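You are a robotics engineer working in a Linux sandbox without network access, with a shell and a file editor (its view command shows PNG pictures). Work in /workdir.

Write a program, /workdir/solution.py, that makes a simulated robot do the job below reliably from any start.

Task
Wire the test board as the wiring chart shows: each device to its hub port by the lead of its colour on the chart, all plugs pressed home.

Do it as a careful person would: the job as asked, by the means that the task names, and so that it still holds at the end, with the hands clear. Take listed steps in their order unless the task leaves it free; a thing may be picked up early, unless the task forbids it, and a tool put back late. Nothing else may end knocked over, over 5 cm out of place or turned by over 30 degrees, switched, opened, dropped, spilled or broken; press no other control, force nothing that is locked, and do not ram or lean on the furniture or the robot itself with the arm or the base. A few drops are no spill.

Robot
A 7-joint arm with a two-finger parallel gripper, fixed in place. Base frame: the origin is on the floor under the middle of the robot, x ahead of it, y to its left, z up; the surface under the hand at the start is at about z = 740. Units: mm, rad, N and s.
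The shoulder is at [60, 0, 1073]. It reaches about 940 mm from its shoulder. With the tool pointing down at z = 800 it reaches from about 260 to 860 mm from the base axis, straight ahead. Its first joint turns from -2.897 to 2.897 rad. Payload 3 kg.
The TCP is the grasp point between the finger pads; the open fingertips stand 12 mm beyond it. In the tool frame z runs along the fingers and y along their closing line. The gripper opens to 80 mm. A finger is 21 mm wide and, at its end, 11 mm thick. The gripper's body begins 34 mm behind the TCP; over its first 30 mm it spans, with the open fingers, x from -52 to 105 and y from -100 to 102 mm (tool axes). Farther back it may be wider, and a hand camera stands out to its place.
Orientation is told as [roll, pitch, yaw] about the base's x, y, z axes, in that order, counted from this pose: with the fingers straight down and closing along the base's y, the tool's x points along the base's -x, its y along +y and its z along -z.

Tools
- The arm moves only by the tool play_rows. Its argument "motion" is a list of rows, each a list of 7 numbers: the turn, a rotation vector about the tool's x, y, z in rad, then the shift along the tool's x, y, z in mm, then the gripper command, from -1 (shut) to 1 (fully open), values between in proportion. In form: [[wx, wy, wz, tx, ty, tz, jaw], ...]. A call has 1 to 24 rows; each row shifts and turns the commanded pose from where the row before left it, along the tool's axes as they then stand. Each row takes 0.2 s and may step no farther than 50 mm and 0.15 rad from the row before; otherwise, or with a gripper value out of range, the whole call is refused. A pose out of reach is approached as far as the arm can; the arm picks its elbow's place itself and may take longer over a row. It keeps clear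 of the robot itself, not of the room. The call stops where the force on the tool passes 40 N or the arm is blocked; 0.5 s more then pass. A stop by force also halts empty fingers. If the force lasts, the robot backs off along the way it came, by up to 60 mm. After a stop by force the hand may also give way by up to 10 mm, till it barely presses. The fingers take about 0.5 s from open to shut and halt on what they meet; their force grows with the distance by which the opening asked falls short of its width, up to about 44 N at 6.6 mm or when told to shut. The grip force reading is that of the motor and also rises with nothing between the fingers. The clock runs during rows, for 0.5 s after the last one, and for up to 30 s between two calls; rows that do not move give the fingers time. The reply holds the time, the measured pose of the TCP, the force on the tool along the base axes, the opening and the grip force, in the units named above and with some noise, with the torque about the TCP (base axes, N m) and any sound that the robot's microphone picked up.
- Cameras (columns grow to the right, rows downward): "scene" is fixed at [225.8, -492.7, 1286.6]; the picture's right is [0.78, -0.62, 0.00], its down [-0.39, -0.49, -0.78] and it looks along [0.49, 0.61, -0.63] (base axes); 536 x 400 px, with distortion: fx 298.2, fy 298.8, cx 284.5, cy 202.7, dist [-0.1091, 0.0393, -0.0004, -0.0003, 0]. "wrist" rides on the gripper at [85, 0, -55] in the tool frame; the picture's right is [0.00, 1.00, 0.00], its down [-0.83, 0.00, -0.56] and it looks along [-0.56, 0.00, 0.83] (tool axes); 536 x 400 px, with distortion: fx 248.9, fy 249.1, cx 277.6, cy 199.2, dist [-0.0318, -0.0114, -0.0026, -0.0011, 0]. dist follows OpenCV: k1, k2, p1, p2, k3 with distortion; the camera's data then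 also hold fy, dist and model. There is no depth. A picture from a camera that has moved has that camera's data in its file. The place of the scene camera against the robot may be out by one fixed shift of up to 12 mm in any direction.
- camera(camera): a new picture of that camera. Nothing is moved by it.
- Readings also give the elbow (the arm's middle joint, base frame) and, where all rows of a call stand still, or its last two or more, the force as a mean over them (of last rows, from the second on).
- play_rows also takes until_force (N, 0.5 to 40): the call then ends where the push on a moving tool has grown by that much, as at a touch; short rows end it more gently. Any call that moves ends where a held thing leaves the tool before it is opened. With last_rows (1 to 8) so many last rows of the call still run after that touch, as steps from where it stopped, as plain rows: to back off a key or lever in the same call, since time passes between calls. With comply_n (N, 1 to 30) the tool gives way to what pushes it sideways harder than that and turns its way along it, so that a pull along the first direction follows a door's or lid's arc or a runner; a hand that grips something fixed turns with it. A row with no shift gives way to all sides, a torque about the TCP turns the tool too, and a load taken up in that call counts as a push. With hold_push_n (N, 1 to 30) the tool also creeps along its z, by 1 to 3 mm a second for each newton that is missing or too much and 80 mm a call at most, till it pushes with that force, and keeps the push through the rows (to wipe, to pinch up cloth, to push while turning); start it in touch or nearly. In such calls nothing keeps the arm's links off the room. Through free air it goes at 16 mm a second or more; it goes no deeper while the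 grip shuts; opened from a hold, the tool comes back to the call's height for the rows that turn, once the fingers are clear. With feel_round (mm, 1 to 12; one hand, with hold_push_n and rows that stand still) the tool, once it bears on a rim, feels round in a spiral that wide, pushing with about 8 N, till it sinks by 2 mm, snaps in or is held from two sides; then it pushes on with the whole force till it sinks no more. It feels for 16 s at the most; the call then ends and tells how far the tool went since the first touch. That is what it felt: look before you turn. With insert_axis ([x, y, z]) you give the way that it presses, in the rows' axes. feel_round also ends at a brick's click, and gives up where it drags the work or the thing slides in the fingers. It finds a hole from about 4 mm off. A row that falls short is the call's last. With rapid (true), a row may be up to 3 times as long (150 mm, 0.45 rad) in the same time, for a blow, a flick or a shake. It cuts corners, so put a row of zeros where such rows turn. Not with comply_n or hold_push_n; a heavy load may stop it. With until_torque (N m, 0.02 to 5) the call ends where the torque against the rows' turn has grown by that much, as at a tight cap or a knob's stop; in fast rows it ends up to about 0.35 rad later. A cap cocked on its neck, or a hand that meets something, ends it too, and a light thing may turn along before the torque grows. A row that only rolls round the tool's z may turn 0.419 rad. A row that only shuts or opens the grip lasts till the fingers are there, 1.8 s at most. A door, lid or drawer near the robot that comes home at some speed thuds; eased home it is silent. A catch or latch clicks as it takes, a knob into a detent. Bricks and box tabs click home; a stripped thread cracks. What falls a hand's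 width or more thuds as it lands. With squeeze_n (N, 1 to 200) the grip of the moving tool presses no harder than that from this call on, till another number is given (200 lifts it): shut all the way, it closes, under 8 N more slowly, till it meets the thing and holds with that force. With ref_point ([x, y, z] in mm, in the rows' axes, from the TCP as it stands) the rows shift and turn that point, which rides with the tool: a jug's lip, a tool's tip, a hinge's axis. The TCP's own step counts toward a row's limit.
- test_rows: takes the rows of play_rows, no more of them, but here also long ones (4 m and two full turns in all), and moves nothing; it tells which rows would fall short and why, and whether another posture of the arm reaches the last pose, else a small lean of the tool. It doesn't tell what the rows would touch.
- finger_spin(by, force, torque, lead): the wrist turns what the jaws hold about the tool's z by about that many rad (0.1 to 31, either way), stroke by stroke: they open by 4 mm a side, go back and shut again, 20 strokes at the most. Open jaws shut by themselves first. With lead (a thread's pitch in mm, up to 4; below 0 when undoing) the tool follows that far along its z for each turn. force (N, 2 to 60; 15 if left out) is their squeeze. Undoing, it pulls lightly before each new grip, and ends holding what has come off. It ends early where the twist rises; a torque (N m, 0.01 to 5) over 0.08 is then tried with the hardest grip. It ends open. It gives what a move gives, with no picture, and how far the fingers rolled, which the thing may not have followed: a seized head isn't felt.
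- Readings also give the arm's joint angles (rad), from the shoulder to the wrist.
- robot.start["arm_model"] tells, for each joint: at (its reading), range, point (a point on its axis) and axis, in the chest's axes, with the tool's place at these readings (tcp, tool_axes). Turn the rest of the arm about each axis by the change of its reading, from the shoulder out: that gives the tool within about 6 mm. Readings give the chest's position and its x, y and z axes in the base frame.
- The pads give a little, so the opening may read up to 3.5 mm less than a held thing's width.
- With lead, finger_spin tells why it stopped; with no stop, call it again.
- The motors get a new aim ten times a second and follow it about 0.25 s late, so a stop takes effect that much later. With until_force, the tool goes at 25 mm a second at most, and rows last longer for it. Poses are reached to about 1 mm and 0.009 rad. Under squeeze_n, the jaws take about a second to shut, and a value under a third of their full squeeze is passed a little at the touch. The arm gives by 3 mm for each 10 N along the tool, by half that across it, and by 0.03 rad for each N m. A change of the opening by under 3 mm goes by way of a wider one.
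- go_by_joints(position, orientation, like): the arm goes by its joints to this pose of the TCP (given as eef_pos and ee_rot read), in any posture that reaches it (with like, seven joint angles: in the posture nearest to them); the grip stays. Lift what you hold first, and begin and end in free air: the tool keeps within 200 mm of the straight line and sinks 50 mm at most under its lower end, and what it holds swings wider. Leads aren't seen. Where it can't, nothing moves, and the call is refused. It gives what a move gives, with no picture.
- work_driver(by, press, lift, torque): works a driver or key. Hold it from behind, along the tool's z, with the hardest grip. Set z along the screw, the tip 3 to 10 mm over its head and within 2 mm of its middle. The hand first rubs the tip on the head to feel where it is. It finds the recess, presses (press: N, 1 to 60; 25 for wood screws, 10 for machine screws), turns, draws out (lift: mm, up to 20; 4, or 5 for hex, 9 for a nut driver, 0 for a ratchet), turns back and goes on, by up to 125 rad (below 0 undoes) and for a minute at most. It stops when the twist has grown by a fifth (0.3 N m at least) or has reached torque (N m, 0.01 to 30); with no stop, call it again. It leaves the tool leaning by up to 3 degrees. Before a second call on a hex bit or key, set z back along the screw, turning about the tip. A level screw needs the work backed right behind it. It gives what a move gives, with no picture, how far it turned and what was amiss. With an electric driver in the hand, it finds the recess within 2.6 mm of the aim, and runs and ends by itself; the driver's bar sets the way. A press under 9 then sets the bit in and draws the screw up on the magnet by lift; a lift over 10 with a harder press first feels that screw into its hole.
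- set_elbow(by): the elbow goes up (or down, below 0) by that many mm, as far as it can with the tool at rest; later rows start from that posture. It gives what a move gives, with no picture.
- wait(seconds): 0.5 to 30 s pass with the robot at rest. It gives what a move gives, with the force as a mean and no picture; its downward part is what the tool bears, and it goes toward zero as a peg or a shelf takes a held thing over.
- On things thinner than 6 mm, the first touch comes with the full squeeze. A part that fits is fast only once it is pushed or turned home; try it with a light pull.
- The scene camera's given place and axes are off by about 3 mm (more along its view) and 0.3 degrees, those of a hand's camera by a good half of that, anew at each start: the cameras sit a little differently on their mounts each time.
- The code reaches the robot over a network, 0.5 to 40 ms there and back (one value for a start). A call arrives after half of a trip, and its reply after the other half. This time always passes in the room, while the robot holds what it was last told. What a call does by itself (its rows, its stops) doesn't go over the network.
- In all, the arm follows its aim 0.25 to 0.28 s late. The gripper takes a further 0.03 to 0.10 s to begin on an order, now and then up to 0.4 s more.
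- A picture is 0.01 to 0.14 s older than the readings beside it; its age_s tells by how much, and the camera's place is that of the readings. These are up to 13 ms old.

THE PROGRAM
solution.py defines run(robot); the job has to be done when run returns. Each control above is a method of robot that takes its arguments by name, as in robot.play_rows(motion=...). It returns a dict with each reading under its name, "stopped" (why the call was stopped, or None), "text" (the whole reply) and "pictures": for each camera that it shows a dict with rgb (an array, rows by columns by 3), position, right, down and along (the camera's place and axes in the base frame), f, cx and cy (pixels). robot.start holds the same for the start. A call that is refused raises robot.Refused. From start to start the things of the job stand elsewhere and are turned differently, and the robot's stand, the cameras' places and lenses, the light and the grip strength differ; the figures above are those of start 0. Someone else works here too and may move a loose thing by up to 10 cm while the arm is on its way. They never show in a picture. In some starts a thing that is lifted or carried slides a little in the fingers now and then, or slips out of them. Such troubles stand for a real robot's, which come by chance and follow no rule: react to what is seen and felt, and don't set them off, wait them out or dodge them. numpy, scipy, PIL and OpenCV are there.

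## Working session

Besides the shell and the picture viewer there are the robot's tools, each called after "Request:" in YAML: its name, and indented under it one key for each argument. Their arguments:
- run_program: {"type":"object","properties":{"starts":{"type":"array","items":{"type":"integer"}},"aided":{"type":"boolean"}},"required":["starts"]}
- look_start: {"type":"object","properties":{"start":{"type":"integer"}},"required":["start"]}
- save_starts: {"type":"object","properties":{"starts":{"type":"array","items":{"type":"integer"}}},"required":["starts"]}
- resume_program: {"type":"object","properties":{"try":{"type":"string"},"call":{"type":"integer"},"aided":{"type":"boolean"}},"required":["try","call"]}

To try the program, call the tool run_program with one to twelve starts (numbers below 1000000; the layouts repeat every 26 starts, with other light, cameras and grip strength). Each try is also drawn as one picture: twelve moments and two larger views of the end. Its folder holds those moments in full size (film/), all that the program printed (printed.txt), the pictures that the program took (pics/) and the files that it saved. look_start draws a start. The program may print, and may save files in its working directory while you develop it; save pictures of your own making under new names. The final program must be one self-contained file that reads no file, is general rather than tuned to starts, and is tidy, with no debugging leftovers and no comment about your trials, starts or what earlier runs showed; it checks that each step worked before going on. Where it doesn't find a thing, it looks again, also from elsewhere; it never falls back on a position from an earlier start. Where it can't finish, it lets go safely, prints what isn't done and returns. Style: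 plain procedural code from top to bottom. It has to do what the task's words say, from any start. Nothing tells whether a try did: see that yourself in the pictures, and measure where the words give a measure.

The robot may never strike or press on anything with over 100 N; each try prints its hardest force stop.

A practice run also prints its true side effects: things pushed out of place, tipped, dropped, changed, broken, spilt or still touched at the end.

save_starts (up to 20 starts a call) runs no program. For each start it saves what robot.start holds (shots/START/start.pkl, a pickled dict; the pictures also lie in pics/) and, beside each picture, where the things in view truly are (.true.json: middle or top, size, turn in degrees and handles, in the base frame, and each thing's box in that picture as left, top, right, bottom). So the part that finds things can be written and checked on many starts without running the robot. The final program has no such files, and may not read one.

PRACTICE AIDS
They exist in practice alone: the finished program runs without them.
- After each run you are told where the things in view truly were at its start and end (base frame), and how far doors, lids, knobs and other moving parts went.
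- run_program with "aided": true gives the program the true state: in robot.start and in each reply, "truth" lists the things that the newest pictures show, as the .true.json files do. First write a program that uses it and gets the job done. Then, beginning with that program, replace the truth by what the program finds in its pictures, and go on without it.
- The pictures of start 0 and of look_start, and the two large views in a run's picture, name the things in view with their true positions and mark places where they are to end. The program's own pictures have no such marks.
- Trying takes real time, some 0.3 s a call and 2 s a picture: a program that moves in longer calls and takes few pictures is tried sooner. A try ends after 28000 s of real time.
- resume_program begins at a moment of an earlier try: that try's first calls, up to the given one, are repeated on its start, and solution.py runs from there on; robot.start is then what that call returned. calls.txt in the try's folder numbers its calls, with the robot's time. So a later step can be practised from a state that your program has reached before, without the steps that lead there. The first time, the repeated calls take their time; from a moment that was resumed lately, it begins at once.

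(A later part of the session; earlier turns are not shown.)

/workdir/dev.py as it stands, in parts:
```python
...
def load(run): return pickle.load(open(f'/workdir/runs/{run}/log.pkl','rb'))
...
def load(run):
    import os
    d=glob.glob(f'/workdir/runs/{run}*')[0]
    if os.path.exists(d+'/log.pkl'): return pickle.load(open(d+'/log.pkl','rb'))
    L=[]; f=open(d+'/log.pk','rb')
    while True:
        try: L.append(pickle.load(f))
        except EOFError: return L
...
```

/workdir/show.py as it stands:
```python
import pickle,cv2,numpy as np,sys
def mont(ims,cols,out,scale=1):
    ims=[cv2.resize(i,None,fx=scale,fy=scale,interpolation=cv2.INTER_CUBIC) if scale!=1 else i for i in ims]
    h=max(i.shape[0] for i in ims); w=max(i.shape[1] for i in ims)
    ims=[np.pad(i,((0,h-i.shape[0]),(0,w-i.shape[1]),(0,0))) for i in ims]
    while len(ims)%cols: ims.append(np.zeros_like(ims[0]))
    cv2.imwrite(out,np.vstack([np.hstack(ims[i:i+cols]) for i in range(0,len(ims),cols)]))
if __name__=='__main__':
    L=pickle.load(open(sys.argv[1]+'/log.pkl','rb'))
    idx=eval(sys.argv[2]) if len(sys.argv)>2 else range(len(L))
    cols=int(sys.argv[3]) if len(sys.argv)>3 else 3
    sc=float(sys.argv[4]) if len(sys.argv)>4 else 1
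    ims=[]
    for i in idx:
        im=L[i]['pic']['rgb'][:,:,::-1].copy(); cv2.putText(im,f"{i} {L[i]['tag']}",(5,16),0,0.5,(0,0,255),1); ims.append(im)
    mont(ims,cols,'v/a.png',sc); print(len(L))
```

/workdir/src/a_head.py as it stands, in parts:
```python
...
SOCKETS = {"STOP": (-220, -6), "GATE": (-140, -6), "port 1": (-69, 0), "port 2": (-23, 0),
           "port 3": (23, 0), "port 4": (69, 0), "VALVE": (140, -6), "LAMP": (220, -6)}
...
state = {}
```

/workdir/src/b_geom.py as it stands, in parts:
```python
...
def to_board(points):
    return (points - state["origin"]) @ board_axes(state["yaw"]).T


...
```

```bash
cd /workdir && cat src/d_board.py src/e_plug.py src/f_hand.py
```

```text
# ---------------------------------------------------------------- board and chart

def match_hub(view, table):
    """Looks for the hub's row of four ports; gives the score, the board's origin and its yaw."""
    u, v = grid((-88, 89, 2), (16, -29, -2))
    template = np.zeros(u.shape, np.float32)
    for port in (-69, -23, 23, 69):
        r = np.hypot(u - port, v)
        template[r < 9.5] = 1.0
        template[r < 5.5] = 0.35
        template[(abs(u - port) < 5) & (abs(v + 22) < 8)] = 0.6
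    template = cv2.GaussianBlur(template, (0, 0), 0.9)
    along = view["axes"][2]
    middle = view["position"] + along * (table + BOX_TOP - view["position"][2]) / along[2]
    x, y = grid((-500, 501, 2), (500, -501, -2))
    plan = sample(view["grey"], project(view, middle + np.stack([x, y, 0 * x], -1)))
    best = (-1.0, None, None)
    for yaw in azimuth(middle) + np.arange(-75, 76, 2.5):
        turned = cv2.warpAffine(plan, cv2.getRotationMatrix2D((250, 250), 90 - yaw, 1), (501, 501))
        _, score, _, (i, j) = cv2.minMaxLoc(correlate(turned, template))
        if score > best[0]:
            best = (score, middle + np.array([2 * i - 412, 484 - 2 * j, -BOX_TOP]) @ board_axes(yaw), yaw)
    return best


def spot_socket(view, name, reach):
    """The pixel where concentric rings lie near the socket's expected place, or None."""
    u0, v0 = SOCKETS[name]
    u, v = grid((-reach - 11, reach + 11.1, 0.5), (-reach - 11, reach + 11.1, 0.5))
    pixels = project(view, from_board(u0 + u, v0 + v, BOX_TOP))
    if sample(view["open"], pixels).min() < 0.5:
        return None
    patch = sample(view["grey"], pixels)
    patch -= patch.mean()
    radius = np.hypot(*grid((-11, 11.1, 0.5), (-11, 11.1, 0.5)))
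    weight = ((radius < 11) / np.maximum(radius, 3)).astype(np.float32)
    weight /= weight.sum()
    mean, square = (cv2.matchTemplate(a, weight, cv2.TM_CCORR) for a in (patch, patch * patch))
    between = -mean * mean
    for ring in range(11):
        band = weight * (radius.astype(int) == ring)
        between += cv2.matchTemplate(patch, band, cv2.TM_CCORR) ** 2 / band.sum()
    roundness = cv2.GaussianBlur(between / (square - mean * mean + 20), (0, 0), 0.7)
    _, score, _, (i, j) = cv2.minMaxLoc(roundness)
    return pixels[j + 22, i + 22] if score > 0.6 else None


def corrected(view, error):
    """The view with the camera's mounting error (shift and turn in the tool's axes) taken out."""
    turn = Rotation.from_rotvec(view["tool"] @ error[3:]).as_matrix()
    return dict(view, position=view["position"] + view["tool"] @ error[:3], axes=view["axes"] @ turn.T)


def fit_board(views):
    """Fits the board's place and the camera's mounting error to the sockets; tells whether they agree."""
    error = np.zeros(6)
    for reach in (10, 4):
        seen = [(view, name, spot_socket(corrected(view, error), name, reach)) for view in views for name in SOCKETS]
        seen = [s for s in seen if s[2] is not None]
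        if len(seen) < 12:
            return False

        def misses(x):
            off = [project(corrected(view, x[4:]), x[:3] + np.array([*SOCKETS[name], BOX_TOP]) @ board_axes(x[3]))
                   - pixel for view, name, pixel in seen]
            return np.r_[np.ravel(off) / 0.4, x[4:7] / 2.0, x[7:] / 0.003]

        fit = least_squares(misses, np.r_[state["origin"], state["yaw"], error], loss="soft_l1",
                            x_scale=[1, 1, 1, 0.2, 1, 1, 1, 0.003, 0.003, 0.003])
        state["origin"], state["yaw"], error = fit.x[:3], fit.x[3], fit.x[4:]
    state["camera error"] = error
    state["dbg"] = (len(seen), fit.fun[:-6] * 0.4, seen)
    return np.median(abs(fit.fun[:-6])) < 2


def find_board(robot):
    """Sweeps the table for the board, then measures it from several sides; gives those views, or None."""
    table = TABLE_HEIGHT
    bearings = sorted(range(-135, 136, 45), key=lambda bearing: abs(bearing - azimuth(state["tcp"]) - 10))
    move(robot, [(np.r_[state["tcp"][:2], table + 360], state["tool"])])
    for reach, bearing in itertools.product((520, 400), bearings):
        arc = np.linspace(azimuth(state["tcp"]), bearing, 5)[1:]
        move(robot, [(reach * heading(a) + (table + 360) * UP, tool_axes(a, 5)) for a in arc])
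        score, origin, yaw = match_hub(look(robot), table)
        if score > 0.5:
            state["origin"], state["yaw"] = origin, yaw
            views = [look_from(robot, 0, -170, 300, 5)]
            score, state["origin"], state["yaw"] = match_hub(views[0], table)
            if score > 0.5 and np.linalg.norm(state["origin"] - origin) < 15:
                views += [look_from(robot, *place) for place in BOARD_VIEWS]
                if fit_board(views):
                    return [corrected(view, state["camera error"]) for view in views]
    return None


def chart_pixels(view, chart, across, up):
    """Pixels of points on the chart, which leans back by 30 degrees from its foot at (u, v, yaw)."""
    axes = board_axes(state["yaw"] + chart[2])
    foot = from_board(chart[0], chart[1], 0)
    return project(view, foot + across[..., None] * axes[0] + up[..., None] * (0.5 * axes[1] + 0.866 * UP))


def find_chart(view):
    """The chart's foot (u, v, yaw) and the score of its match."""
    across, up = grid((-196, 197, 4), (236, 11, -4))
    template = np.zeros(across.shape, np.float32)
    for row in CHART_ROWS:
        template[(abs(up - row + 10) < 5) & (abs(across + 17) < 108)] = 0.4
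        template[(abs(up - row) < 20) & (abs(across - 141) < 50)] = 0.3
        template[(abs(up - row) < 20) & (abs(across + 151) < 25)] = 1.0
    ink = cv2.GaussianBlur(255 - view["rgb"].min(2).astype(np.float32), (0, 0), 1.2)
    ink[view["open"] == 0] = np.median(ink)
    across, up = grid((-396, 397, 4), (236, 11, -4))
    best = (-1.0, None)
    for v, yaw in itertools.product(range(40, 300, 6), range(-36, 37, 3)):
        strip = sample(ink, chart_pixels(view, (0, v, yaw), across, up), float(np.median(ink[::8, ::8])))
        _, score, _, (i, _) = cv2.minMaxLoc(correlate(strip, template))
        if score > best[0]:
            shift = (4 * i - 200) * heading(yaw)
            best = (score, (shift[0], v + shift[1], yaw))
    return best


def read_chart(robot, views):
    """The lead's colour for each socket: a row's line gives the lead, its tag's colour the device."""
    def tint(view, pixels):
        rgb = sample(view["rgb"], pixels).reshape(-1, 3) * state["balance"] + 8
        rgb = np.median(rgb[rgb[:, 1] >= np.median(rgb[:, 1])], 0)
        return np.log([rgb[0] / rgb[1], rgb[2] / rgb[1], rgb[1]])

    def pair_up(seen, known):
        costs = sorted((np.linalg.norm(seen - known[list(order)], axis=1).sum(), order)
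                       for order in itertools.permutations(range(4)))
        return costs[0][1], costs[1][0] - costs[0][0]

    boxes = np.array([tint(views[0], project(views[0], from_board(*grid((u - 22, u + 23, 2), (-16, 8, 2)), BOX_TOP)))
                      for u, _ in map(SOCKETS.get, DEVICES)])
    for place in ((0, -170, 250, -36), (-70, -150, 200, -40), (70, -150, 300, -30)):
        view = look_from(robot, *place)
        score, chart = find_chart(view)
        lines = np.array([tint(view, chart_pixels(view, chart, *grid((-110, 80, 3), (row - 12, row - 7, 1))))
                          for row in CHART_ROWS])
        tags = np.array([tint(view, chart_pixels(view, chart, *grid((98, 185, 3), (row - 15, row + 16, 3))))
                         for row in CHART_ROWS])
        leads, lead_margin = pair_up(lines[:, :2], np.array([(0.7, -0.1), (0.12, -0.4), (-0.35, 0.35), (0, 0)]))
        devices, device_margin = pair_up(tags - tags.mean(0) * UP, boxes - boxes.mean(0) * UP)
        state["dbg"] = (score, chart, lines, tags, boxes, lead_margin, device_margin)
        if score > 0.5 and lead_margin > 0.2 and device_margin > 0.05:
            state["chart"] = chart
            return {socket: COLOURS[leads[i]] for i in range(4) for socket in (f"port {i + 1}", DEVICES[devices[i]])}
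    return None


# ---------------------------------------------------------------- seeing plugs

def ramp(x, zero, one):
    return np.clip((x - zero) / (one - zero), 0, 1)


def shades(view):
    """Maps from 0 to 1 of how much each pixel looks like a lead's colour, the table or metal."""
    if "shades" not in view:
        rgb = cv2.GaussianBlur(view["rgb"].astype(np.float32), (0, 0), 0.8) * state["balance"] + 8
        r, b = np.log(rgb[..., 0] / rgb[..., 1]), np.log(rgb[..., 2] / rgb[..., 1])
        green = state["table tint"]
        like_table = ((r * green[0] + b * green[1]) / (green @ green), abs(r * green[1] - b * green[0]) / np.hypot(*green))
        table = ramp(like_table[0], 0.3, 0.6) * ramp(like_table[1], 0.16, 0.1)
        light = rgb[..., 1] / np.median(rgb[..., 1][table >= np.quantile(table, 0.97)])
        red = ramp(r + 0.4 * np.minimum(b, 0), 0.18, 0.36)
        grey = ramp(np.hypot(r, b), 0.2, 0.1) * (1 - table)
        view["shades"] = {"red": red, "yellow": ramp(b, -0.13, -0.23) * ramp(r, -0.06, 0.02) * (1 - red),
                          "blue": ramp(b - r, 0.2, 0.36) * ramp(b, 0.04, 0.14), "white": grey * ramp(light, 0.95, 1.3),
                          "table": table, "metal": grey * ramp(light, 0.35, 0.6)}
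        view["tones"] = cv2.GaussianBlur(np.sqrt(view["rgb"].astype(np.float32) + 8), (0, 0), 0.6)
    return view["shades"]


def plug_pixels(view, middles, axes, marks):
    """Pixels of marks (along the plug, sideways, toward the camera) on each of many plug poses."""
    side = unit(np.cross(axes, view["position"] - middles))
    return project(view, middles[:, None] + marks @ np.stack([axes, side, np.cross(side, axes)], 1))


def marks_at(along, sideways, radius=0.0):
    return np.array([(s, t, np.sqrt(max(radius ** 2 - t ** 2, 0))) for s in along for t in sideways])


PATCHES = (marks_at((-12, -8, -4, 0, 3), (-4.2, 0, 4.2), 6.9),  # coloured body
           marks_at((-18, -22, -26, -31), (0,)),              # neck and cable
           marks_at((8.5, 13), (-4.2, 0, 4.2), 7.4),          # metal ring
           marks_at((-10, -4, 2, 10), (-10.5, 10.5)),         # beside the body
           marks_at((-22, -27), (-7, 7)),                     # beside the neck
           np.vstack([marks_at((22,), (-6.5, 6.5)), marks_at((31, 35), (0,))]))   # beyond the ring


def colour_score(view, colour, middles, axes):
    """How well the colours around each plug pose are those of a plug (0 where it is out of sight)."""
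    maps = shades(view)
    pixels = plug_pixels(view, middles, axes, np.vstack(PATCHES))
    cuts = np.cumsum([len(p) for p in PATCHES])[:-1]
    body, neck, ring, flank, shoulder, beyond = (p.mean(1) for p in np.split(sample(maps[colour], pixels), cuts, 1))
    metal = sample(maps["metal"], pixels[:, cuts[1]:cuts[2]]).mean(1)
    if colour != "white":
        metal = (metal + 1 - ring) / 2
    parts = (body, body, 0.2 + 0.8 * neck, metal, 1 - 0.8 * flank, 1 - 0.7 * shoulder, 1 - 0.7 * beyond)
    return np.prod(np.maximum(parts, 0.01), 0) ** (1 / 3) * (sample(view["open"], pixels[:, :cuts[2]]).mean(1) > 0.9)


def plug_outline():
    """Points on a plug's edges in runs of four, with the direction across each edge."""
    points, normals = [], []
    for (s0, r0), (s1, r1) in (((18, 2.8), (23, 2.8)), ((6.5, 7.4), (15, 7.4)), ((-3.5, 6.9), (4, 6.9)),
                               ((-13, 6.9), (-5.5, 6.9)), ((-17.5, 4.1), (-14.7, 6.2)), ((-25, 3.1), (-19, 3.4))):
        for sign, share in itertools.product((-1, 1), np.linspace(0, 1, 4)):
            points.append((s0 + share * (s1 - s0), sign * (r0 + share * (r1 - r0)), 0))
            normals.append(unit(np.array([r0 - r1, sign * (s1 - s0), 0])))
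    for a in np.radians(np.linspace(-40, 40, 4)):
        points.append((23.2 + 2.8 * np.cos(a), 2.8 * np.sin(a), 0))
        normals.append((np.cos(a), np.sin(a), 0))
    near, far = np.linspace(-62, 62, 20), np.r_[np.linspace(112, 148, 4), np.linspace(212, 248, 4)]
    for s, arc in ((5.5, near), (16, near[[0, 1, 2, 4, 5, 8, 11, 14, 15, 17, 18, 19]]), (16, far)):
        for a in np.radians(arc):
            points.append((s, PLUG_RADIUS * np.sin(a), PLUG_RADIUS * np.cos(a)))
            normals.append((1, 0, 0))
    return np.array(points), np.array(normals)


OUTLINE = plug_outline()


def edge_score(view, middles, axes, width=0.8):
    """How much contrast lies across the edges of each plug pose, from 0 to 1."""
    shades(view)
    points, normals = OUTLINE
    step = width * np.linalg.norm(view["position"] - middles.mean(0)) / view["f"] * normals
    inner, outer = (sample(view["tones"], plug_pixels(view, middles, axes, points + k * step)) for k in (-1, 1))
    contrast = np.linalg.norm((outer - inner).reshape(len(middles), -1, 4, 3).mean(2), axis=2)
    return (contrast / (contrast + 2.5 * width)).mean(1)


def plug_score(views, colour, middles, axes, edges=True):
    """The mean score in the two views that show each pose best."""
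    scores = np.array([colour_score(view, colour, middles, axes) for view in views])
    if edges:
        scores = scores * (0.5 + np.array([edge_score(view, middles, axes) for view in views]))
    return np.sort(scores, 0)[-2:].mean(0)


def refine_plug(views, plug, flat, spread=3.0):
    """Fits a plug's pose to the views, either lying flat on the table or free in space."""
    def poses(x):
        height = np.full(len(x), PLUG_RADIUS) if flat else np.maximum(x[:, 3], PLUG_RADIUS)
        return from_board(x[:, 0], x[:, 1], height), heading(x[:, 2], 0 if flat else x[:, 4])

    u, v, h = to_board(plug["middle"])
    start = [u, v, azimuth(plug["axis"]), h, 90 - angle(plug["axis"], UP)][:3 if flat else 5]
    best, score = climb(lambda x: plug_score(views, plug["colour"], *poses(x)), start,
                        (spread * np.array([1, 1, 3, 1.3, 4]))[:len(start)], rounds=6 if flat else 9, batch=96)
    middle, axis = poses(best[None])
    return dict(plug, middle=middle[0], axis=axis[0], flat=flat, score=score)


def plug_guesses(views, colour):
    """Rough poses along the sight lines to patches of the colour that are as thick as a plug."""
    heights = np.array([7.4, 14, 22, 30, 38, 45, 55, 66, 80])
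    axes = heading(*grid((0, 360, 18), (-60, 31, 30))).reshape(-1, 3)
    ahead = 1 if colour == "white" else 5
    guesses = []
    for view in views:
        mask = ((shades(view)[colour] > 0.5) & (view["open"] > 0)).astype(np.uint8)
        depth = cv2.GaussianBlur(cv2.distanceTransform(mask, cv2.DIST_L2, 5), (0, 0), 1.0)
        for row, column in np.argwhere((depth > 1.8) & (depth == cv2.dilate(depth, np.ones((9, 9))))):
            line = sight_line(view, (column, row))
            reach = (state["origin"][2] + heights - view["position"][2]) / min(line[2], -0.2)
            places = view["position"] + reach[:, None] * line
            u, v, _ = to_board(places[2])
            radius = depth[row, column] * reach[2] * (line @ view["axes"][2]) / view["f"]
            if abs(u) < 480 and -420 < v < 110 and 3.2 < radius < 10:
                alone = colour_score(view, colour, places[2] + ahead * axes, axes)
                if alone.max() > 0.55:
                    likely = np.tile(axes[np.argsort(-alone)[:16]], (len(places), 1))
                    middles = np.repeat(places, 16, 0) + ahead * likely
                    scores = plug_score(views, colour, middles, likely, edges=False)
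                    best = np.argmax(scores)
                    guesses.append({"colour": colour, "middle": middles[best], "axis": likely[best], "score": scores[best]})
    return sorted(guesses, key=lambda plug: -plug["score"])


def find_plugs(views, colour):
    """Plugs of that colour, the surest first."""
    tried, found = [], []
    for guess in plug_guesses(views, colour):
        if guess["score"] < 0.5 or len(tried) == 5:
            break
        if all(np.linalg.norm(guess["middle"] - other) > 14 for other in tried):
            tried.append(guess["middle"])
            fits = []
            for sign in (1, -1) if colour == "white" else (1,):
                free = refine_plug(views, dict(guess, axis=sign * guess["axis"]), flat=False)
                flat = refine_plug(views, free, flat=True, spread=1.5)
                fits.append(flat if flat["score"] > free["score"] - 0.03 else free)
            found.append(max(fits, key=lambda plug: plug["score"]))
    found.sort(key=lambda plug: -plug["score"])
    return [plug for i, plug in enumerate(found)
            if all(np.linalg.norm(plug["middle"] - better["middle"]) > 13 for better in found[:i])]


def learn_colours(views):
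    """Takes the white balance from the board's grey plate and the table's tint from the ground before it."""
    def median_colour(u, v, h):
        seen = []
        for view in views:
            pixels = project(view, from_board(u, v, h))
            seen.append(sample(view["rgb"], pixels)[sample(view["open"], pixels) > 0.9].astype(np.float32) + 4)
        seen = np.vstack(seen)
        return np.median(seen / seen[:, 1:2], 0)

    state["balance"] = 1 / median_colour(*grid((-250, 250, 4), (-47, -41, 2)), 6)
    table = median_colour(*grid((-220, 220, 5), (-220, -70, 5)), 0) * state["balance"]
    state["table tint"] = np.log(table[[0, 2]]).astype(np.float32)


def held_plug(view, middle, axis):
    """The pose, in the tool's axes, of the plug between the fingers; the search starts from the given one."""
    def poses(x):
        middles = np.stack([x[:, 0], x[:, 3], x[:, 1]], 1)
        axes = heading(x[:, 4], x[:, 2])
        return middles, axes

    def score(x, width):
        middles, axes = poses(x)
        astray = np.cross(middles - middle, axes)[:, 1] ** 2 / 12 ** 2 + (x[:, 3] / 8) ** 2 + (x[:, 4] / 30) ** 2
        return edge_score(view, view["tcp"] + middles @ view["tool"].T, axes @ view["tool"].T, width) - 0.1 * astray

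    pitch = 90 - angle(axis, UP)
    across = np.array([-axis[2], 0, axis[0]])
    starts = np.array([[*(middle + s * axis + t * across)[[0, 2]], pitch + turn, 0, 0] for s in np.arange(-12, 12.1, 1)
                       for t in (-3, 0, 3, 6) for turn in np.arange(-40, 41, 8)])
    rough = starts[np.argsort(-score(starts, 1.6))]
    fits = []
    for start in rough[:40]:
        if len(fits) < 3 and all(abs(start[:3] - other[:3]) @ (1, 1, 0.2) > 3.5 for other, _, _ in fits):
            best, _ = climb(lambda x: score(x, 1.3), start, (1.2, 1.2, 5, 0.5, 1), rounds=5)
            fits.append((start, *climb(lambda x: score(x, 0.8), best, (0.6, 0.6, 2.5, 0.3, 0.6), rounds=8)))
    _, best, quality = max(fits, key=lambda fit: fit[2])
    middles, axes = poses(best[None])
    return middles[0], axes[0], quality


def seated_plug(views, socket, colour):
    """How far a plug of that colour stands proud of its seat in the socket; None if there is none."""
    rises = np.arange(-2, 10.1, 0.25)
    middles, axes = from_board(*SOCKETS[socket], SEATED + rises), np.tile(-UP, (len(rises), 1))
    edges, body = [], []
    for view in views:
        pixels = plug_pixels(view, middles, axes, PATCHES[0])
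        if sample(view["open"], pixels).min() > 0.5:
            edges.append(edge_score(view, middles, axes))
            body.append(sample(shades(view)["metal" if colour == "white" else colour], pixels).mean(1))
    if not edges:
        return None
    best = np.argmax(np.mean(edges, 0))
    state["dbg"] = (rises[best], np.max(edges, 0)[best], np.max(body, 0)[best])
    return rises[best] if np.max(edges, 0)[best] > 0.25 and np.max(body, 0)[best] > 0.5 else None
```

```bash
cd /workdir && cat hook.py dev.py sh.py lg.sh brief.sh mk.sh ed.py; ls runs; sh brief.sh 014
```

```text
# ======== development hooks
import pickle, time
LOG=[]; _look=look; _move=move
def say(*a):
    open('log.txt','a').write(' '.join(np.array2string(x,precision=1,suppress_small=True,separator=',').replace(' ','') if isinstance(x,np.ndarray) else f'{x:.2f}' if isinstance(x,(float,np.floating)) else str([round(float(y),2) for y in x]) if isinstance(x,tuple) else str(x) for x in a)+'\n')
class Spy:
    def __init__(s,r): s.r=r; s.start=r.start; s.Refused=r.Refused; s.n=0; s.truth=None; s.clock=0
    def __getattr__(s,k):
        f=getattr(s.r,k)
        def g(**kw):
            r=f(**kw); s.n+=1
            if k=='camera': s.truth=r.get('truth'); s.pic=r['pictures'][kw['camera']]
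            s.clock=r.get('clock',s.clock); s.q=r.get('joint angles',s.__dict__.get('q'))
            ex=[l for l in r['text'].split('\n') if l.startswith(('heard','stopped','the tool went')) or 'short' in l]
            if (ex or r['stopped']) and k!='test_rows': say('   #',s.n,k,ex or r['stopped'],r.get('ft_force'),r.get('joint angles') if r['stopped'] and 'sank' not in r['text'] else '')
            if k=='test_rows': open('tests.txt','a').write(f'#{s.n} {r["text"]}\n')
            return r
        return g
def look(robot):
    import sys
    v=_look(robot); f=sys._getframe(1); tag=f.f_code.co_name
    if tag=='look_from': tag=f.f_back.f_code.co_name; tag=f.f_back.f_back.f_code.co_name if tag.startswith('<') else tag
    v['i']=len(LOG)
    LOG.append(dict(tag=f'{tag} #{robot.n}',cam='wrist',pic=robot.pic,p=state['tcp'],R=state['tool'],truth=robot.truth,opening=state['opening'],state={k:(x.copy() if hasattr(x,'copy') else x) for k,x in state.items() if k!='dbg'}))
    with open('log.pk','ab') as fh: pickle.dump(LOG[-1],fh)
    return v
def truth_of(plug):
    c=[p for p in ROBOT.truth or [] if p['name']==plug['colour']+' plug']
    if not c: return ''
    p=min(c,key=lambda p:np.linalg.norm(plug['middle']-p['centre'])); return 'err'+str((plug['middle']-p['centre']).round(1).tolist())+f" tilt{p['tilt']}"
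def truth_held():
    c=[p for p in ROBOT.truth or [] if 'plug' in p['name'] and np.linalg.norm(state['tcp']-p['centre'])<25]
    if not c: return ''
    return 'true'+str((state['tool'].T@(c[0]['centre']-state['tcp'])).round(1).tolist())+f" tilt{c[0]['tilt']} lean{tool_angles(state['tcp'],state['tool'])[1]:.0f}"
_run=run
def run(robot):
    global ROBOT
    ROBOT=Spy(robot); _run(ROBOT)
import pickle,glob,re,time,numpy as np,cv2
from show import mont
for f in sorted(glob.glob('/workdir/src/*.py')): exec(compile(open(f).read(),f,'exec'))
def load(run): return pickle.load(open(f'/workdir/runs/{run}/log.pkl','rb'))
def rawview(l):
    p=l['pic']; v=dict(p); v['axes']=np.array([p['right'],p['down'],p['along']]); v['position']=np.array(p['position'],float); v['tool']=l['R']; v['tcp']=l['p']
    v['grey']=p['rgb'].astype(np.float32).mean(2)
    m=np.ones(v['grey'].shape,np.float32); m[262:,:195]=0; m[262:,350:]=0; m[380:]=0; v['open']=m
    return v
def true_plugs(truths):
    out={}
    for tr in truths:
        for p in tr or []:
            if p['name'].endswith(' plug'):
                out[p['name'],tuple(np.round(np.array(p['centre'])/4))]=p
    return list(out.values())
def compare(found,T,col):
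    res=[]
    for f in found:
        c=[p for p in T if p['name']==col+' plug']
        p=min(c,key=lambda p:np.linalg.norm(f['middle']-p['centre']),default=None)
        e=np.linalg.norm(f['middle']-p['centre']) if p else 99
        if e<12:
            da=(azimuth(f['axis'])-p['yaw']+90+90)%180-90
            res.append(f"{f['score']:.2f}{'F' if f['flat'] else 'T'}(e{e:.1f} a{da:.0f} t{angle(f['axis'],-UP):.0f}/{p['tilt']} d{azimuth(f['axis'])-state['yaw']+90:.0f})")
        else: res.append(f"FALSE {f['score']:.2f} {np.round(to_board(f['middle'])).astype(int).tolist()}")
    return ' '.join(res)
def load(run):
    import os
    d=glob.glob(f'/workdir/runs/{run}*')[0]
    if os.path.exists(d+'/log.pkl'): return pickle.load(open(d+'/log.pkl','rb'))
    L=[]; f=open(d+'/log.pk','rb')
    while True:
        try: L.append(pickle.load(f))
        except EOFError: return L
def view_of(l,restore=True):
    if restore: state.update(l['state'])
    v=rawview(l); column,row=grid((536,),(400,))
    v['open']=((row<v['cy']+62)|((abs(column-v['cx'])<1.15*l['opening']-4)&(row<v['cy']+175))).astype(np.float32)
    return corrected(v,state['camera error'])
import sys,re
from dev import *
L=load(sys.argv[1]); sel=sys.argv[2]
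idx=eval(sel) if sel[0] in '[r' and re.match(r'\[|range',sel) else [i for i,l in enumerate(L) if re.search(sel,l['tag'])][slice(*eval(sys.argv[4])) if len(sys.argv)>4 else slice(None)]
cols=int(sys.argv[3]) if len(sys.argv)>3 else 3
ims=[]
for i in idx:
    im=L[i]['pic']['rgb'][:,:,::-1].copy(); cv2.putText(im,f"{i} {L[i]['tag']}",(5,18),0,0.6,(0,0,255),2); ims.append(im)
mont(ims,cols,'v/a.png',min(1,3/cols)); print(len(L),len(ims))
sed 's/np.True_/T/g;s/np.False_/F/g;s/np.float64//g' runs/$1*/log.txt | sed "s/'stopped in row \([0-9]*\): it sank.*/sank \1/; s/the tool went since the first touch/went/; s/the force on the tool changed by as much as was asked; the commanded pose now lies on the row's line, as far along as the tool got/TOUCH/; s/; the commanded pose is now the measured one//"
for d in runs/$1*; do echo "== $d"; sh lg.sh ${d#runs/} | grep -vE "^  (plug|close|gripped|held|pressed|SEATED|inspect)|^SURVEY|heard: snap', sank" | cut -c1-150; done
cat src/*.py hook.py > solution.py; python3 -c "import ast;ast.parse(open('solution.py').read())"
def sub(f,*pairs):
    f='/workdir/'+f; s=open(f).read()
    for a,b in pairs:
        assert a in s,(f,a)
        s=s.replace(a,b)
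    open(f,'w').write(s)
def cut(f,a,b,new):
    f='/workdir/'+f; s=open(f).read(); i=s.index(a); j=s.index(b,i+1) if b else len(s)
    open(f,'w').write(s[:i]+new+s[j:])
003_start3
004_start3
005_start3
006_start3
007_start3
008_start0
008_start1
008_start10
008_start2
008_start4
008_start5
008_start6
008_start7
008_start8
008_start9
009_start0
009_start10
009_start13
009_start16
009_start17
009_start2
009_start4
009_start6
009_start7
010_start3
011_start3
012_start13
012_start6
012_start7
013_start3
014_start0
014_start7
== runs/014_start0
TAKE 32 white [207.1,-227.6,7.4] -> port 1 2 32 6.70 [131.3,48.,0.]
TAKE 69 white [-181.4,-220.9,7.4] -> VALVE 4 32 6.70 [12.6,48.,-0.]
TAKE 106 blue [-159.5,-127.4,7.4] -> aside 40 32 6.70 [134.1,0.,0.]
  lay [-116.,-188.,7.4] 209.73 0.40
TAKE 131 blue [-117.2,-187.,7.4] -> port 4 4 32 6.70 [-11.6,48.,-0.]
TAKE 168 blue [260.8,-124.3,7.4] -> LAMP 5 32 6.70 [81.9,44.,-2.8]
   # 177 play_rows ["stopped in row 4: TOUCH"] [-0.9, 0.1, 1.1] [1.299, 1.295, -0.899, 1.318, 0.323, 1.375, -0.941]
TAKE 189 blue [260.4,-123.9,7.4] -> aside 65 32 6.70 [84.7,0.,0.]
  lay [184.,-212.,7.4] -61.52 0.11
TAKE 215 blue [185.8,-213.5,7.4] -> LAMP 2 32 6.70 [33.7,48.,0.]
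TAKE 253 red [296.,-185.5,7.4] -> STOP 2 32 6.70 [123.8,48.,0.]
TAKE 292 red [-52.3,-66.1,15.9] -> aside 41 32 6.70 [67.8,0.,0.]
  lay [-44.,-180.,7.4] -44.67 29.36
TAKE 318 red [-45.5,-180.6,7.4] -> port 2 2 32 6.70 [51.9,48.,-0.]
TAKE 359 yellow [185.2,-62.7,7.4] -> aside 73 21 2.00 [135.7,0.,-13.]
   # 366 play_rows ["stopped in row 4: TOUCH"] [-0.1, 0.2, 1.0] [1.103, 0.841, -0.421, 1.82, 0.833, 0.405, -2.293]
   # 369 play_rows ['heard: pop, thud'] [0.8, -0.2, 0.0] 
TAKE 378 yellow [-221.5,-73.5,7.4] -> aside 88 21 0.70 [131.5,17.,-19.9]
  lay [-164.,-188.,7.4] 219.67 17.96
TAKE 402 yellow [-164.4,-190.5,7.4] -> GATE 4 32 6.70 [4.,48.,0.]
TAKE 440 yellow [180.8,-67.9,7.4] -> aside 90 32 3.50 [-57.9,-11.9,7.2]
   # 445 play_rows ["stopped in row 3: TOUCH"] [0.0, -0.6, 3.6] [1.672, 1.318, -1.133, 1.717, 1.23, 0.897, 1.133]
TAKE 457 yellow [180.4,-67.7,7.4] -> aside 127 21 2.00 [118.5,17.5,-13.6]
   # 465 play_rows ["stopped in row 4: TOUCH"] [0.0, -1.1, 4.1] [1.421, 0.969, -0.714, 1.843, 0.515, 0.41, -1.613]
TAKE 477 yellow [180.6,-67.8,7.4] -> aside 165 21 0.70 [-55.9,0.,19.]
   # 488 play_rows ['stopped in row 1: the force on the tool passed its limit at 40 N (the readings are from after the stop)'] [-1.8, -0.4, 7.1] [1.63
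TAKE 500 yellow [180.,-65.4,7.4] -> aside 211 32 3.50 [-58.,-11.9,7.2]
   # 509 play_rows ['stopped in row 3: the force on the tool passed its limit at 40 N (the readings are from after the stop)'] [1.3, -2.9, 2.1] [1.627
TAKE 521 yellow [180.2,-65.3,7.4] -> aside 245 21 2.00 [123.7,0.,-13.]
   # 530 play_rows ["stopped in row 4: TOUCH"] [-0.8, -1.3, -0.3] [1.213, 0.874, -0.513, 1.819, 0.855, 0.422, -2.025]
TAKE 542 yellow [180.6,-65.2,7.4] -> aside 272 21 2.00 [119.8,17.5,-13.6]
  lay [40.,-180.,7.4] -44.03 18.05
TAKE 570 yellow [47.1,-180.9,7.4] -> port 3 1 32 6.70 [60.8,48.,-0.]
  lay [4.,-204.,7.4] -53.97 38.49
TAKE 602 yellow [19.1,-206.2,7.4] -> port 3 2 32 6.70 [37.,48.,-0.]
== runs/014_start7
TAKE 32 red [322.5,-123.7,7.4] -> port 2 2 32 6.70 [125.3,48.,0.]
   # 41 play_rows ["stopped in row 4: TOUCH"] [-0.6, -0.5, -0.2] [1.21, 0.777, -0.466, 1.986, -0.752, 0.761, -0.737]
TAKE 53 red [-6.1,-245.4,7.4] -> port 2 3 32 6.70 [21.,48.,0.]
TAKE 91 red [284.1,-114.3,7.4] -> STOP 1 32 6.70 [108.9,48.,0.]
   # 100 play_rows ["stopped in row 2: TOUCH"] [0.2, -0.2, 0.8] [1.499, 0.979, -0.728, 1.803, -0.115, 0.986, -0.925]
TAKE 112 red [284.,-114.2,7.4] -> aside 65 32 6.70 [108.,0.,0.]
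  lay [148.,-228.,7.4] -33.13 -0.11
TAKE 139 red [152.,-231.7,7.4] -> STOP 3 32 6.70 [56.4,44.,0.]
TAKE 174 blue [163.1,-142.1,7.4] -> port 4 2 32 6.70 [138.6,48.,0.]
   # 205 play_rows ['out of reach, approached as far as the arm can: row 2 (row 2: joint 6 at its end (1 is at the shoulder); short by 13.0 mm and 0.0
   off 205 [9.1,7.6,1.4] 0.00 [1.695, 0.616, -0.627, 2.494, -0.007, -0.578, 0.513]
   # 206 play_rows ['out of reach, approached as far as the arm can: row 1 (row 1: joint 6 at its end (1 is at the shoulder); short by 5.0 mm and 0.0 
   off 206 [3.9,4.3,2.5] 0.01 [1.747, 0.618, -0.674, 2.512, -0.033, -0.572, 0.552]
TAKE 216 blue [-216.4,-157.1,7.4] -> LAMP 5 32 6.70 [-11.5,48.,-0.]
   off 230 [4.8,1.6,-12.1] 0.07 [1.552, 0.894, -0.4, 1.515, 1.216, 1.379, 0.808]
TAKE 256 white [272.3,-162.5,7.4] -> port 1 2 32 6.70 [143.7,48.,0.]
TAKE 295 white [-110.2,-236.6,7.4] -> VALVE 2 32 6.70 [66.9,48.,0.]
TAKE 330 yellow [155.2,-63.3,7.4] -> aside 85 21 2.00 [-42.3,17.5,13.6]
   # 339 play_rows ["stopped in row 4: TOUCH"] [-2.8, 1.5, 4.2] [1.682, 0.972, -0.908, 1.97, 1.625, 0.871, 0.517]
TAKE 351 yellow [-251.6,-57.1,7.4] -> aside 79 32 0.70 [133.8,0.,-13.]
   # 356 play_rows ["stopped in row 3: TOUCH"] [0.6, -0.7, 0.8] [1.866, 1.124, -0.585, 1.292, 0.552, 0.712, -1.108]
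TAKE 368 yellow [-251.4,-57.2,7.4] -> aside 106 21 2.00 [130.,17.5,-13.6]
   # 377 play_rows ["stopped in row 3: TOUCH"] [-0.9, -0.2, 0.6] [1.833, 1.307, -0.641, 0.934, 0.272, 1.084, -0.826]
TAKE 389 yellow [155.2,-63.5,7.4] -> aside 112 21 0.70 [138.1,-11.3,-19.4]
  lay [88.,-188.,7.4] -21.06 -12.00
TAKE 417 yellow [89.2,-189.6,7.4] -> port 3 1 32 6.70 [111.2,48.,0.]
TAKE 455 yellow [-280.3,-66.8,7.4] -> aside 45 32 6.70 [134.4,0.,0.]
  lay [-140.,-180.,7.4] -132.16 0.11
   # 469 play_rows ["stopped in row 4: TOUCH"] [1.5, -0.5, 1.3] [1.909, 0.791, -0.497, 1.93, 0.653, 0.586, -2.211]
TAKE 481 yellow [-154.,-176.7,7.4] -> GATE 3 32 6.70 [36.8,48.,-0.]
   # 513 play_rows ['out of reach, approached as far as the arm can: row 4 (row 4: joint 5, 6 at its end (1 is at the shoulder); short by 33.0 mm and 
   off 513 [53.4,-54.4,33.8] 0.01 [1.593, 0.604, -0.223, 1.564, 2.805, -0.578, -2.244]
   # 514 play_rows ['out of reach, approached as far as the arm can: row 1 (row 1: joint 5, 6 at its end (1 is at the shoulder); short by 11.0 mm and 
   off 514 [34.1,-36.,18.8] 0.02 [1.651, 0.668, -0.262, 1.504, 2.841, -0.572, -2.236]
```

```bash
cd /workdir && ls runs/014_start0 runs/014_start0/film | head -40; sed -n 170,192p runs/014_start0/calls.txt | cut -c1-260; python3 - <<'E'
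from dev import *
L=load('014_start0')
print([(i,l['tag']) for i,l in enumerate(L)])
E
```

```text
runs/014_start0:
calls.txt
film
film.png
log.pk
log.txt
pics
printed.txt
solution.py
tests.txt

runs/014_start0/film:
00_0s.png
01_44s.png
02_75s.png
03_125s.png
04_176s.png
05_220s.png
06_304s.png
07_376s.png
08_522s.png
09_718s.png
10_796s.png
11_898s.png
170 271.6 s play_rows
171 272.6 s wait
172 272.6 s camera
173 275.4 s play_rows
174 276.1 s play_rows
175 276.9 s play_rows
176 277.6 s play_rows
177 278.9 s play_rows
178 280.2 s play_rows
179 281.3 s play_rows
180 284.3 s play_rows
181 285.3 s wait
182 285.3 s camera
183 287.1 s play_rows
184 288.1 s wait
185 288.1 s camera
186 290.6 s play_rows
187 291.6 s wait
188 291.6 s camera
189 298.0 s test_rows
190 300.1 s play_rows
191 303.6 s play_rows
192 304.6 s wait
[(0, 'find_board #4'), (1, 'find_board #7'), (2, 'find_board #10'), (3, 'find_board #13'), (4, 'find_board #16'), (5, 'find_board #19'), (6, 'read_chart #22'), (7, 'run #25'), (8, 'run #28'), (9, 'run #31'), (10, 'take #36'), (11, 'check_grip #46'), (12, 'check_grip #51'), (13, 'work_on #58'), (14, 'run #62'), (15, 'run #65'), (16, 'run #68'), (17, 'take #73'), (18, 'check_grip #81'), (19, 'check_grip #86'), (20, 'work_on #95'), (21, 'run #99'), (22, 'run #102'), (23, 'run #105'), (24, 'take #110'), (25, 'run #124'), (26, 'run #127'), (27, 'run #130'), (28, 'take #135'), (29, 'check_grip #145'), (30, 'check_grip #150'), (31, 'work_on #157'), (32, 'run #161'), (33, 'run #164'), (34, 'run #167'), (35, 'take #172'), (36, 'run #182'), (37, 'run #185'), (38, 'run #188'), (39, 'take #193'), (40, 'run #208'), (41, 'run #211'), (42, 'run #214'), (43, 'take #219'), (44, 'check_grip #228'), (45, 'check_grip #233'), (46, 'work_on #242'), (47, 'run #246'), (48, 'run #249'),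 (49, 'run #252'), (50, 'take #257'), (51, 'check_grip #268'), (52, 'check_grip #273'), (53, 'work_on #281'), (54, 'run #285'), (55, 'run #288'), (56, 'run #291'), (57, 'take #296'), (58, 'run #311'), (59, 'run #314'), (60, 'run #317'), (61, 'take #322'), (62, 'check_grip #334'), (63, 'check_grip #339'), (64, 'work_on #348'), (65, 'run #352'), (66, 'run #355'), (67, 'run #358'), (68, 'take #363'), (69, 'run #371'), (70, 'run #374'), (71, 'run #377'), (72, 'take #382'), (73, 'run #395'), (74, 'run #398'), (75, 'run #401'), (76, 'take #406'), (77, 'check_grip #415'), (78, 'check_grip #420'), (79, 'work_on #429'), (80, 'run #433'), (81, 'run #436'), (82, 'run #439'), (83, 'take #444'), (84, 'run #450'), (85, 'run #453'), (86, 'run #456'), (87, 'take #461'), (88, 'run #470'), (89, 'run #473'), (90, 'run #476'), (91, 'take #481'), (92, 'run #493'), (93, 'run #496'), (94, 'run #499'), (95, 'take #504'), (96, 'run #514'), (97, 'run #517'), (98, 'run #520'), (99, 'take #525'), (100, 'run #535'), (101, 'run #538'), (102, 'run #541'), (103, 'take #546'), (104, 'run #563'), (105, 'run #566'), (106, 'run #569'), (107, 'take #574'), (108, 'check_grip #582'), (109, 'check_grip #587'), (110, 'run #595'), (111, 'run #598'), (112, 'run #601'), (113, 'take #606'), (114, 'check_grip #618'), (115, 'check_grip #623'), (116, 'work_on #630'), (117, 'inspect #634'), (118, 'inspect #637'), (119, 'inspect #640')]
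```

```bash
cd /workdir && python3 sh.py 014_start0 "[8,35,66,67,68,69,83,91,117]" 3
```

```text
120 9
```

View /workdir/v/a.png

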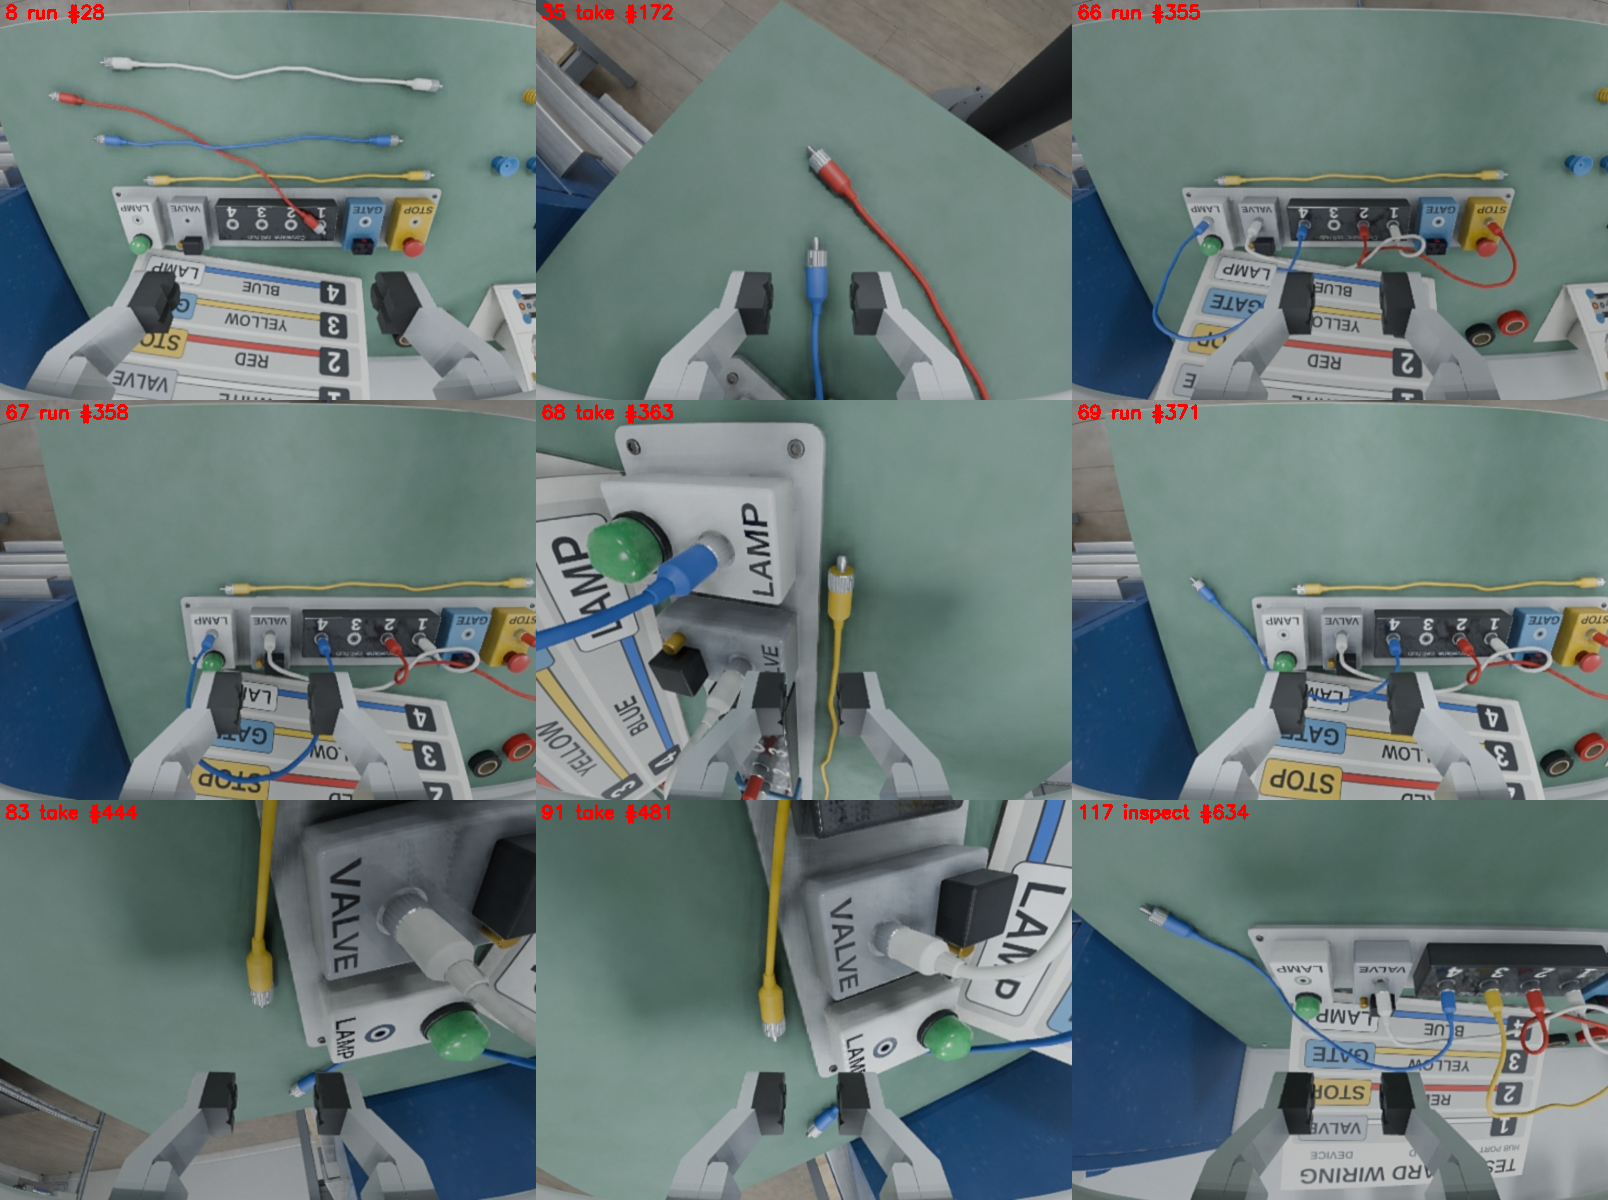

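View /workdir/runs/014_start0/film.png

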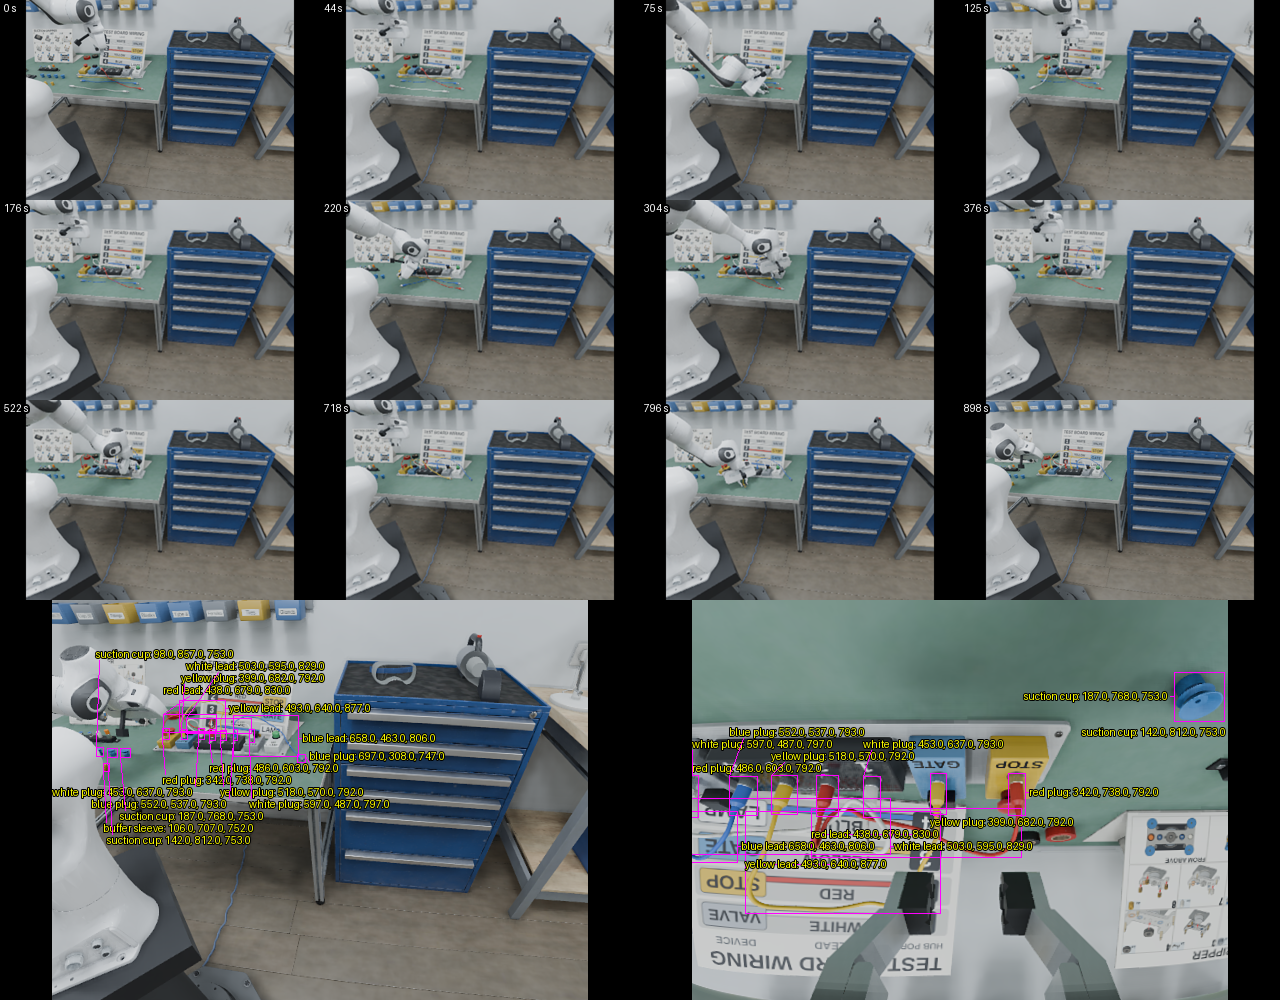

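```bash
cd /workdir && cat > t_seat.py <<'E'
import sys
from dev import *
L=load(sys.argv[1]); state.update(L[-1]['state'])
last={}
for i,l in enumerate(L):
    out=[]
    for p in l['truth'] or []:
        if p['name'].endswith(' plug'):
            u,v,h=to_board(np.array(p['centre']))
            for s,(su,sv) in SOCKETS.items():
                if np.hypot(u-su,v-sv)<6 and h<62:
                    k=(p['centre'][2],p['tilt'])
                    if last.get(s)!=k: out.append(f"{s}:{k}")
                    last[s]=k
    if out: print(i,l['tag'],*out)
E
python3 t_seat.py 014_start7; echo; python3 t_seat.py 014_start0; sh lg.sh 014_start7 | grep -E "SEATED|inspect|pressed|rocked"; python3 - <<'E'
from dev import *
L=load('014_start7'); print([p for p in L[-1]['truth'] if 'plug' in p['name']][0])
E
```

```text
17 work_on #80 port 2:(792.0, 1)
32 work_on #163 STOP:(792.0, 1)
39 work_on #204 port 4:(792.0, 0)
46 work_on #245 LAMP:(792.0, 2)
53 work_on #284 port 1:(792.0, 1) LAMP:(792.0, 1)
60 work_on #319 VALVE:(792.0, 2)
65 run #344 LAMP:(793.0, 4)
77 run #410 LAMP:(794.0, 2)
82 check_grip #438 VALVE:(792.0, 1) LAMP:(794.0, 1)
83 work_on #444 port 3:(792.0, 0)
93 check_grip #499 port 3:(792.0, 1)
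94 work_on #505 GATE:(792.0, 2)

13 work_on #58 port 1:(793.0, 3)
18 check_grip #81 port 1:(793.0, 2)
20 work_on #95 VALVE:(792.0, 0)
31 work_on #157 port 4:(792.0, 1)
46 work_on #242 LAMP:(792.0, 0)
53 work_on #281 STOP:(792.0, 0)
63 check_grip #339 port 1:(793.0, 3)
64 work_on #348 port 2:(792.0, 0)
68 take #363 LAMP:(792.0, 1)
69 run #371 port 4:(793.0, 4)
73 run #395 port 2:(792.0, 1)
79 work_on #429 GATE:(792.0, 0)
84 run #450 VALVE:(793.0, 4) port 4:(793.0, 3)
88 run #470 VALVE:(793.0, 5)
96 run #514 VALVE:(795.0, 6)
104 run #563 VALVE:(796.0, 9)
110 run #595 VALVE:(797.0, 8)
116 work_on #630 port 3:(792.0, 2)
  pressed 0.11 [0.3,-0.2,-9.9]
  SEATED port 2 [1.25, 0.49, 1.0]
  pressed 0.36 [-0.1,0.5,-9.6]
  SEATED STOP [0.75, 0.41, 1.0]
  pressed -0.10 [0.1,-0.2,-10.1]
  SEATED port 4 [1.25, 0.47, 1.0]
  pressed -0.37 [0.1,-0.4,-10.4]
  SEATED LAMP [1.0, 0.44, 1.0]
  pressed -0.09 [-0.2,-0.6,-10.1]
  SEATED port 1 [-0.5, 0.35, 1.0]
  pressed -1.09 [-0.,0.2,-11.1]
  SEATED VALVE [0.0, 0.35, 1.0]
  pressed 0.03 [0.2,-0.2,-10.]
  SEATED port 3 [-1.25, 0.49, 0.77]
  pressed -0.03 [0.2,-0.3,-10.]
  SEATED GATE [-0.25, 0.42, 1.0]
  inspect port 1 [-1.0, 0.42, 1.0]
  inspect VALVE [-0.5, 0.49, 1.0]
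  inspect port 2 [2.0, 0.52, 1.0]
  inspect STOP [1.25, 0.53, 1.0]
  inspect port 3 [1.25, 0.49, 1.0]
  inspect GATE [1.0, 0.46, 1.0]
  inspect port 4 [1.25, 0.45, 0.69]
  inspect LAMP [2.75, 0.42, 1.0]
{'name': 'red plug', 'centre': [380.0, 639.0, 792.0], 'size': [15.0, 15.0, 52.0], 'yaw': 157.0, 'tilt': 1, 'foot_top_z': [766.0, 818.0]}
```

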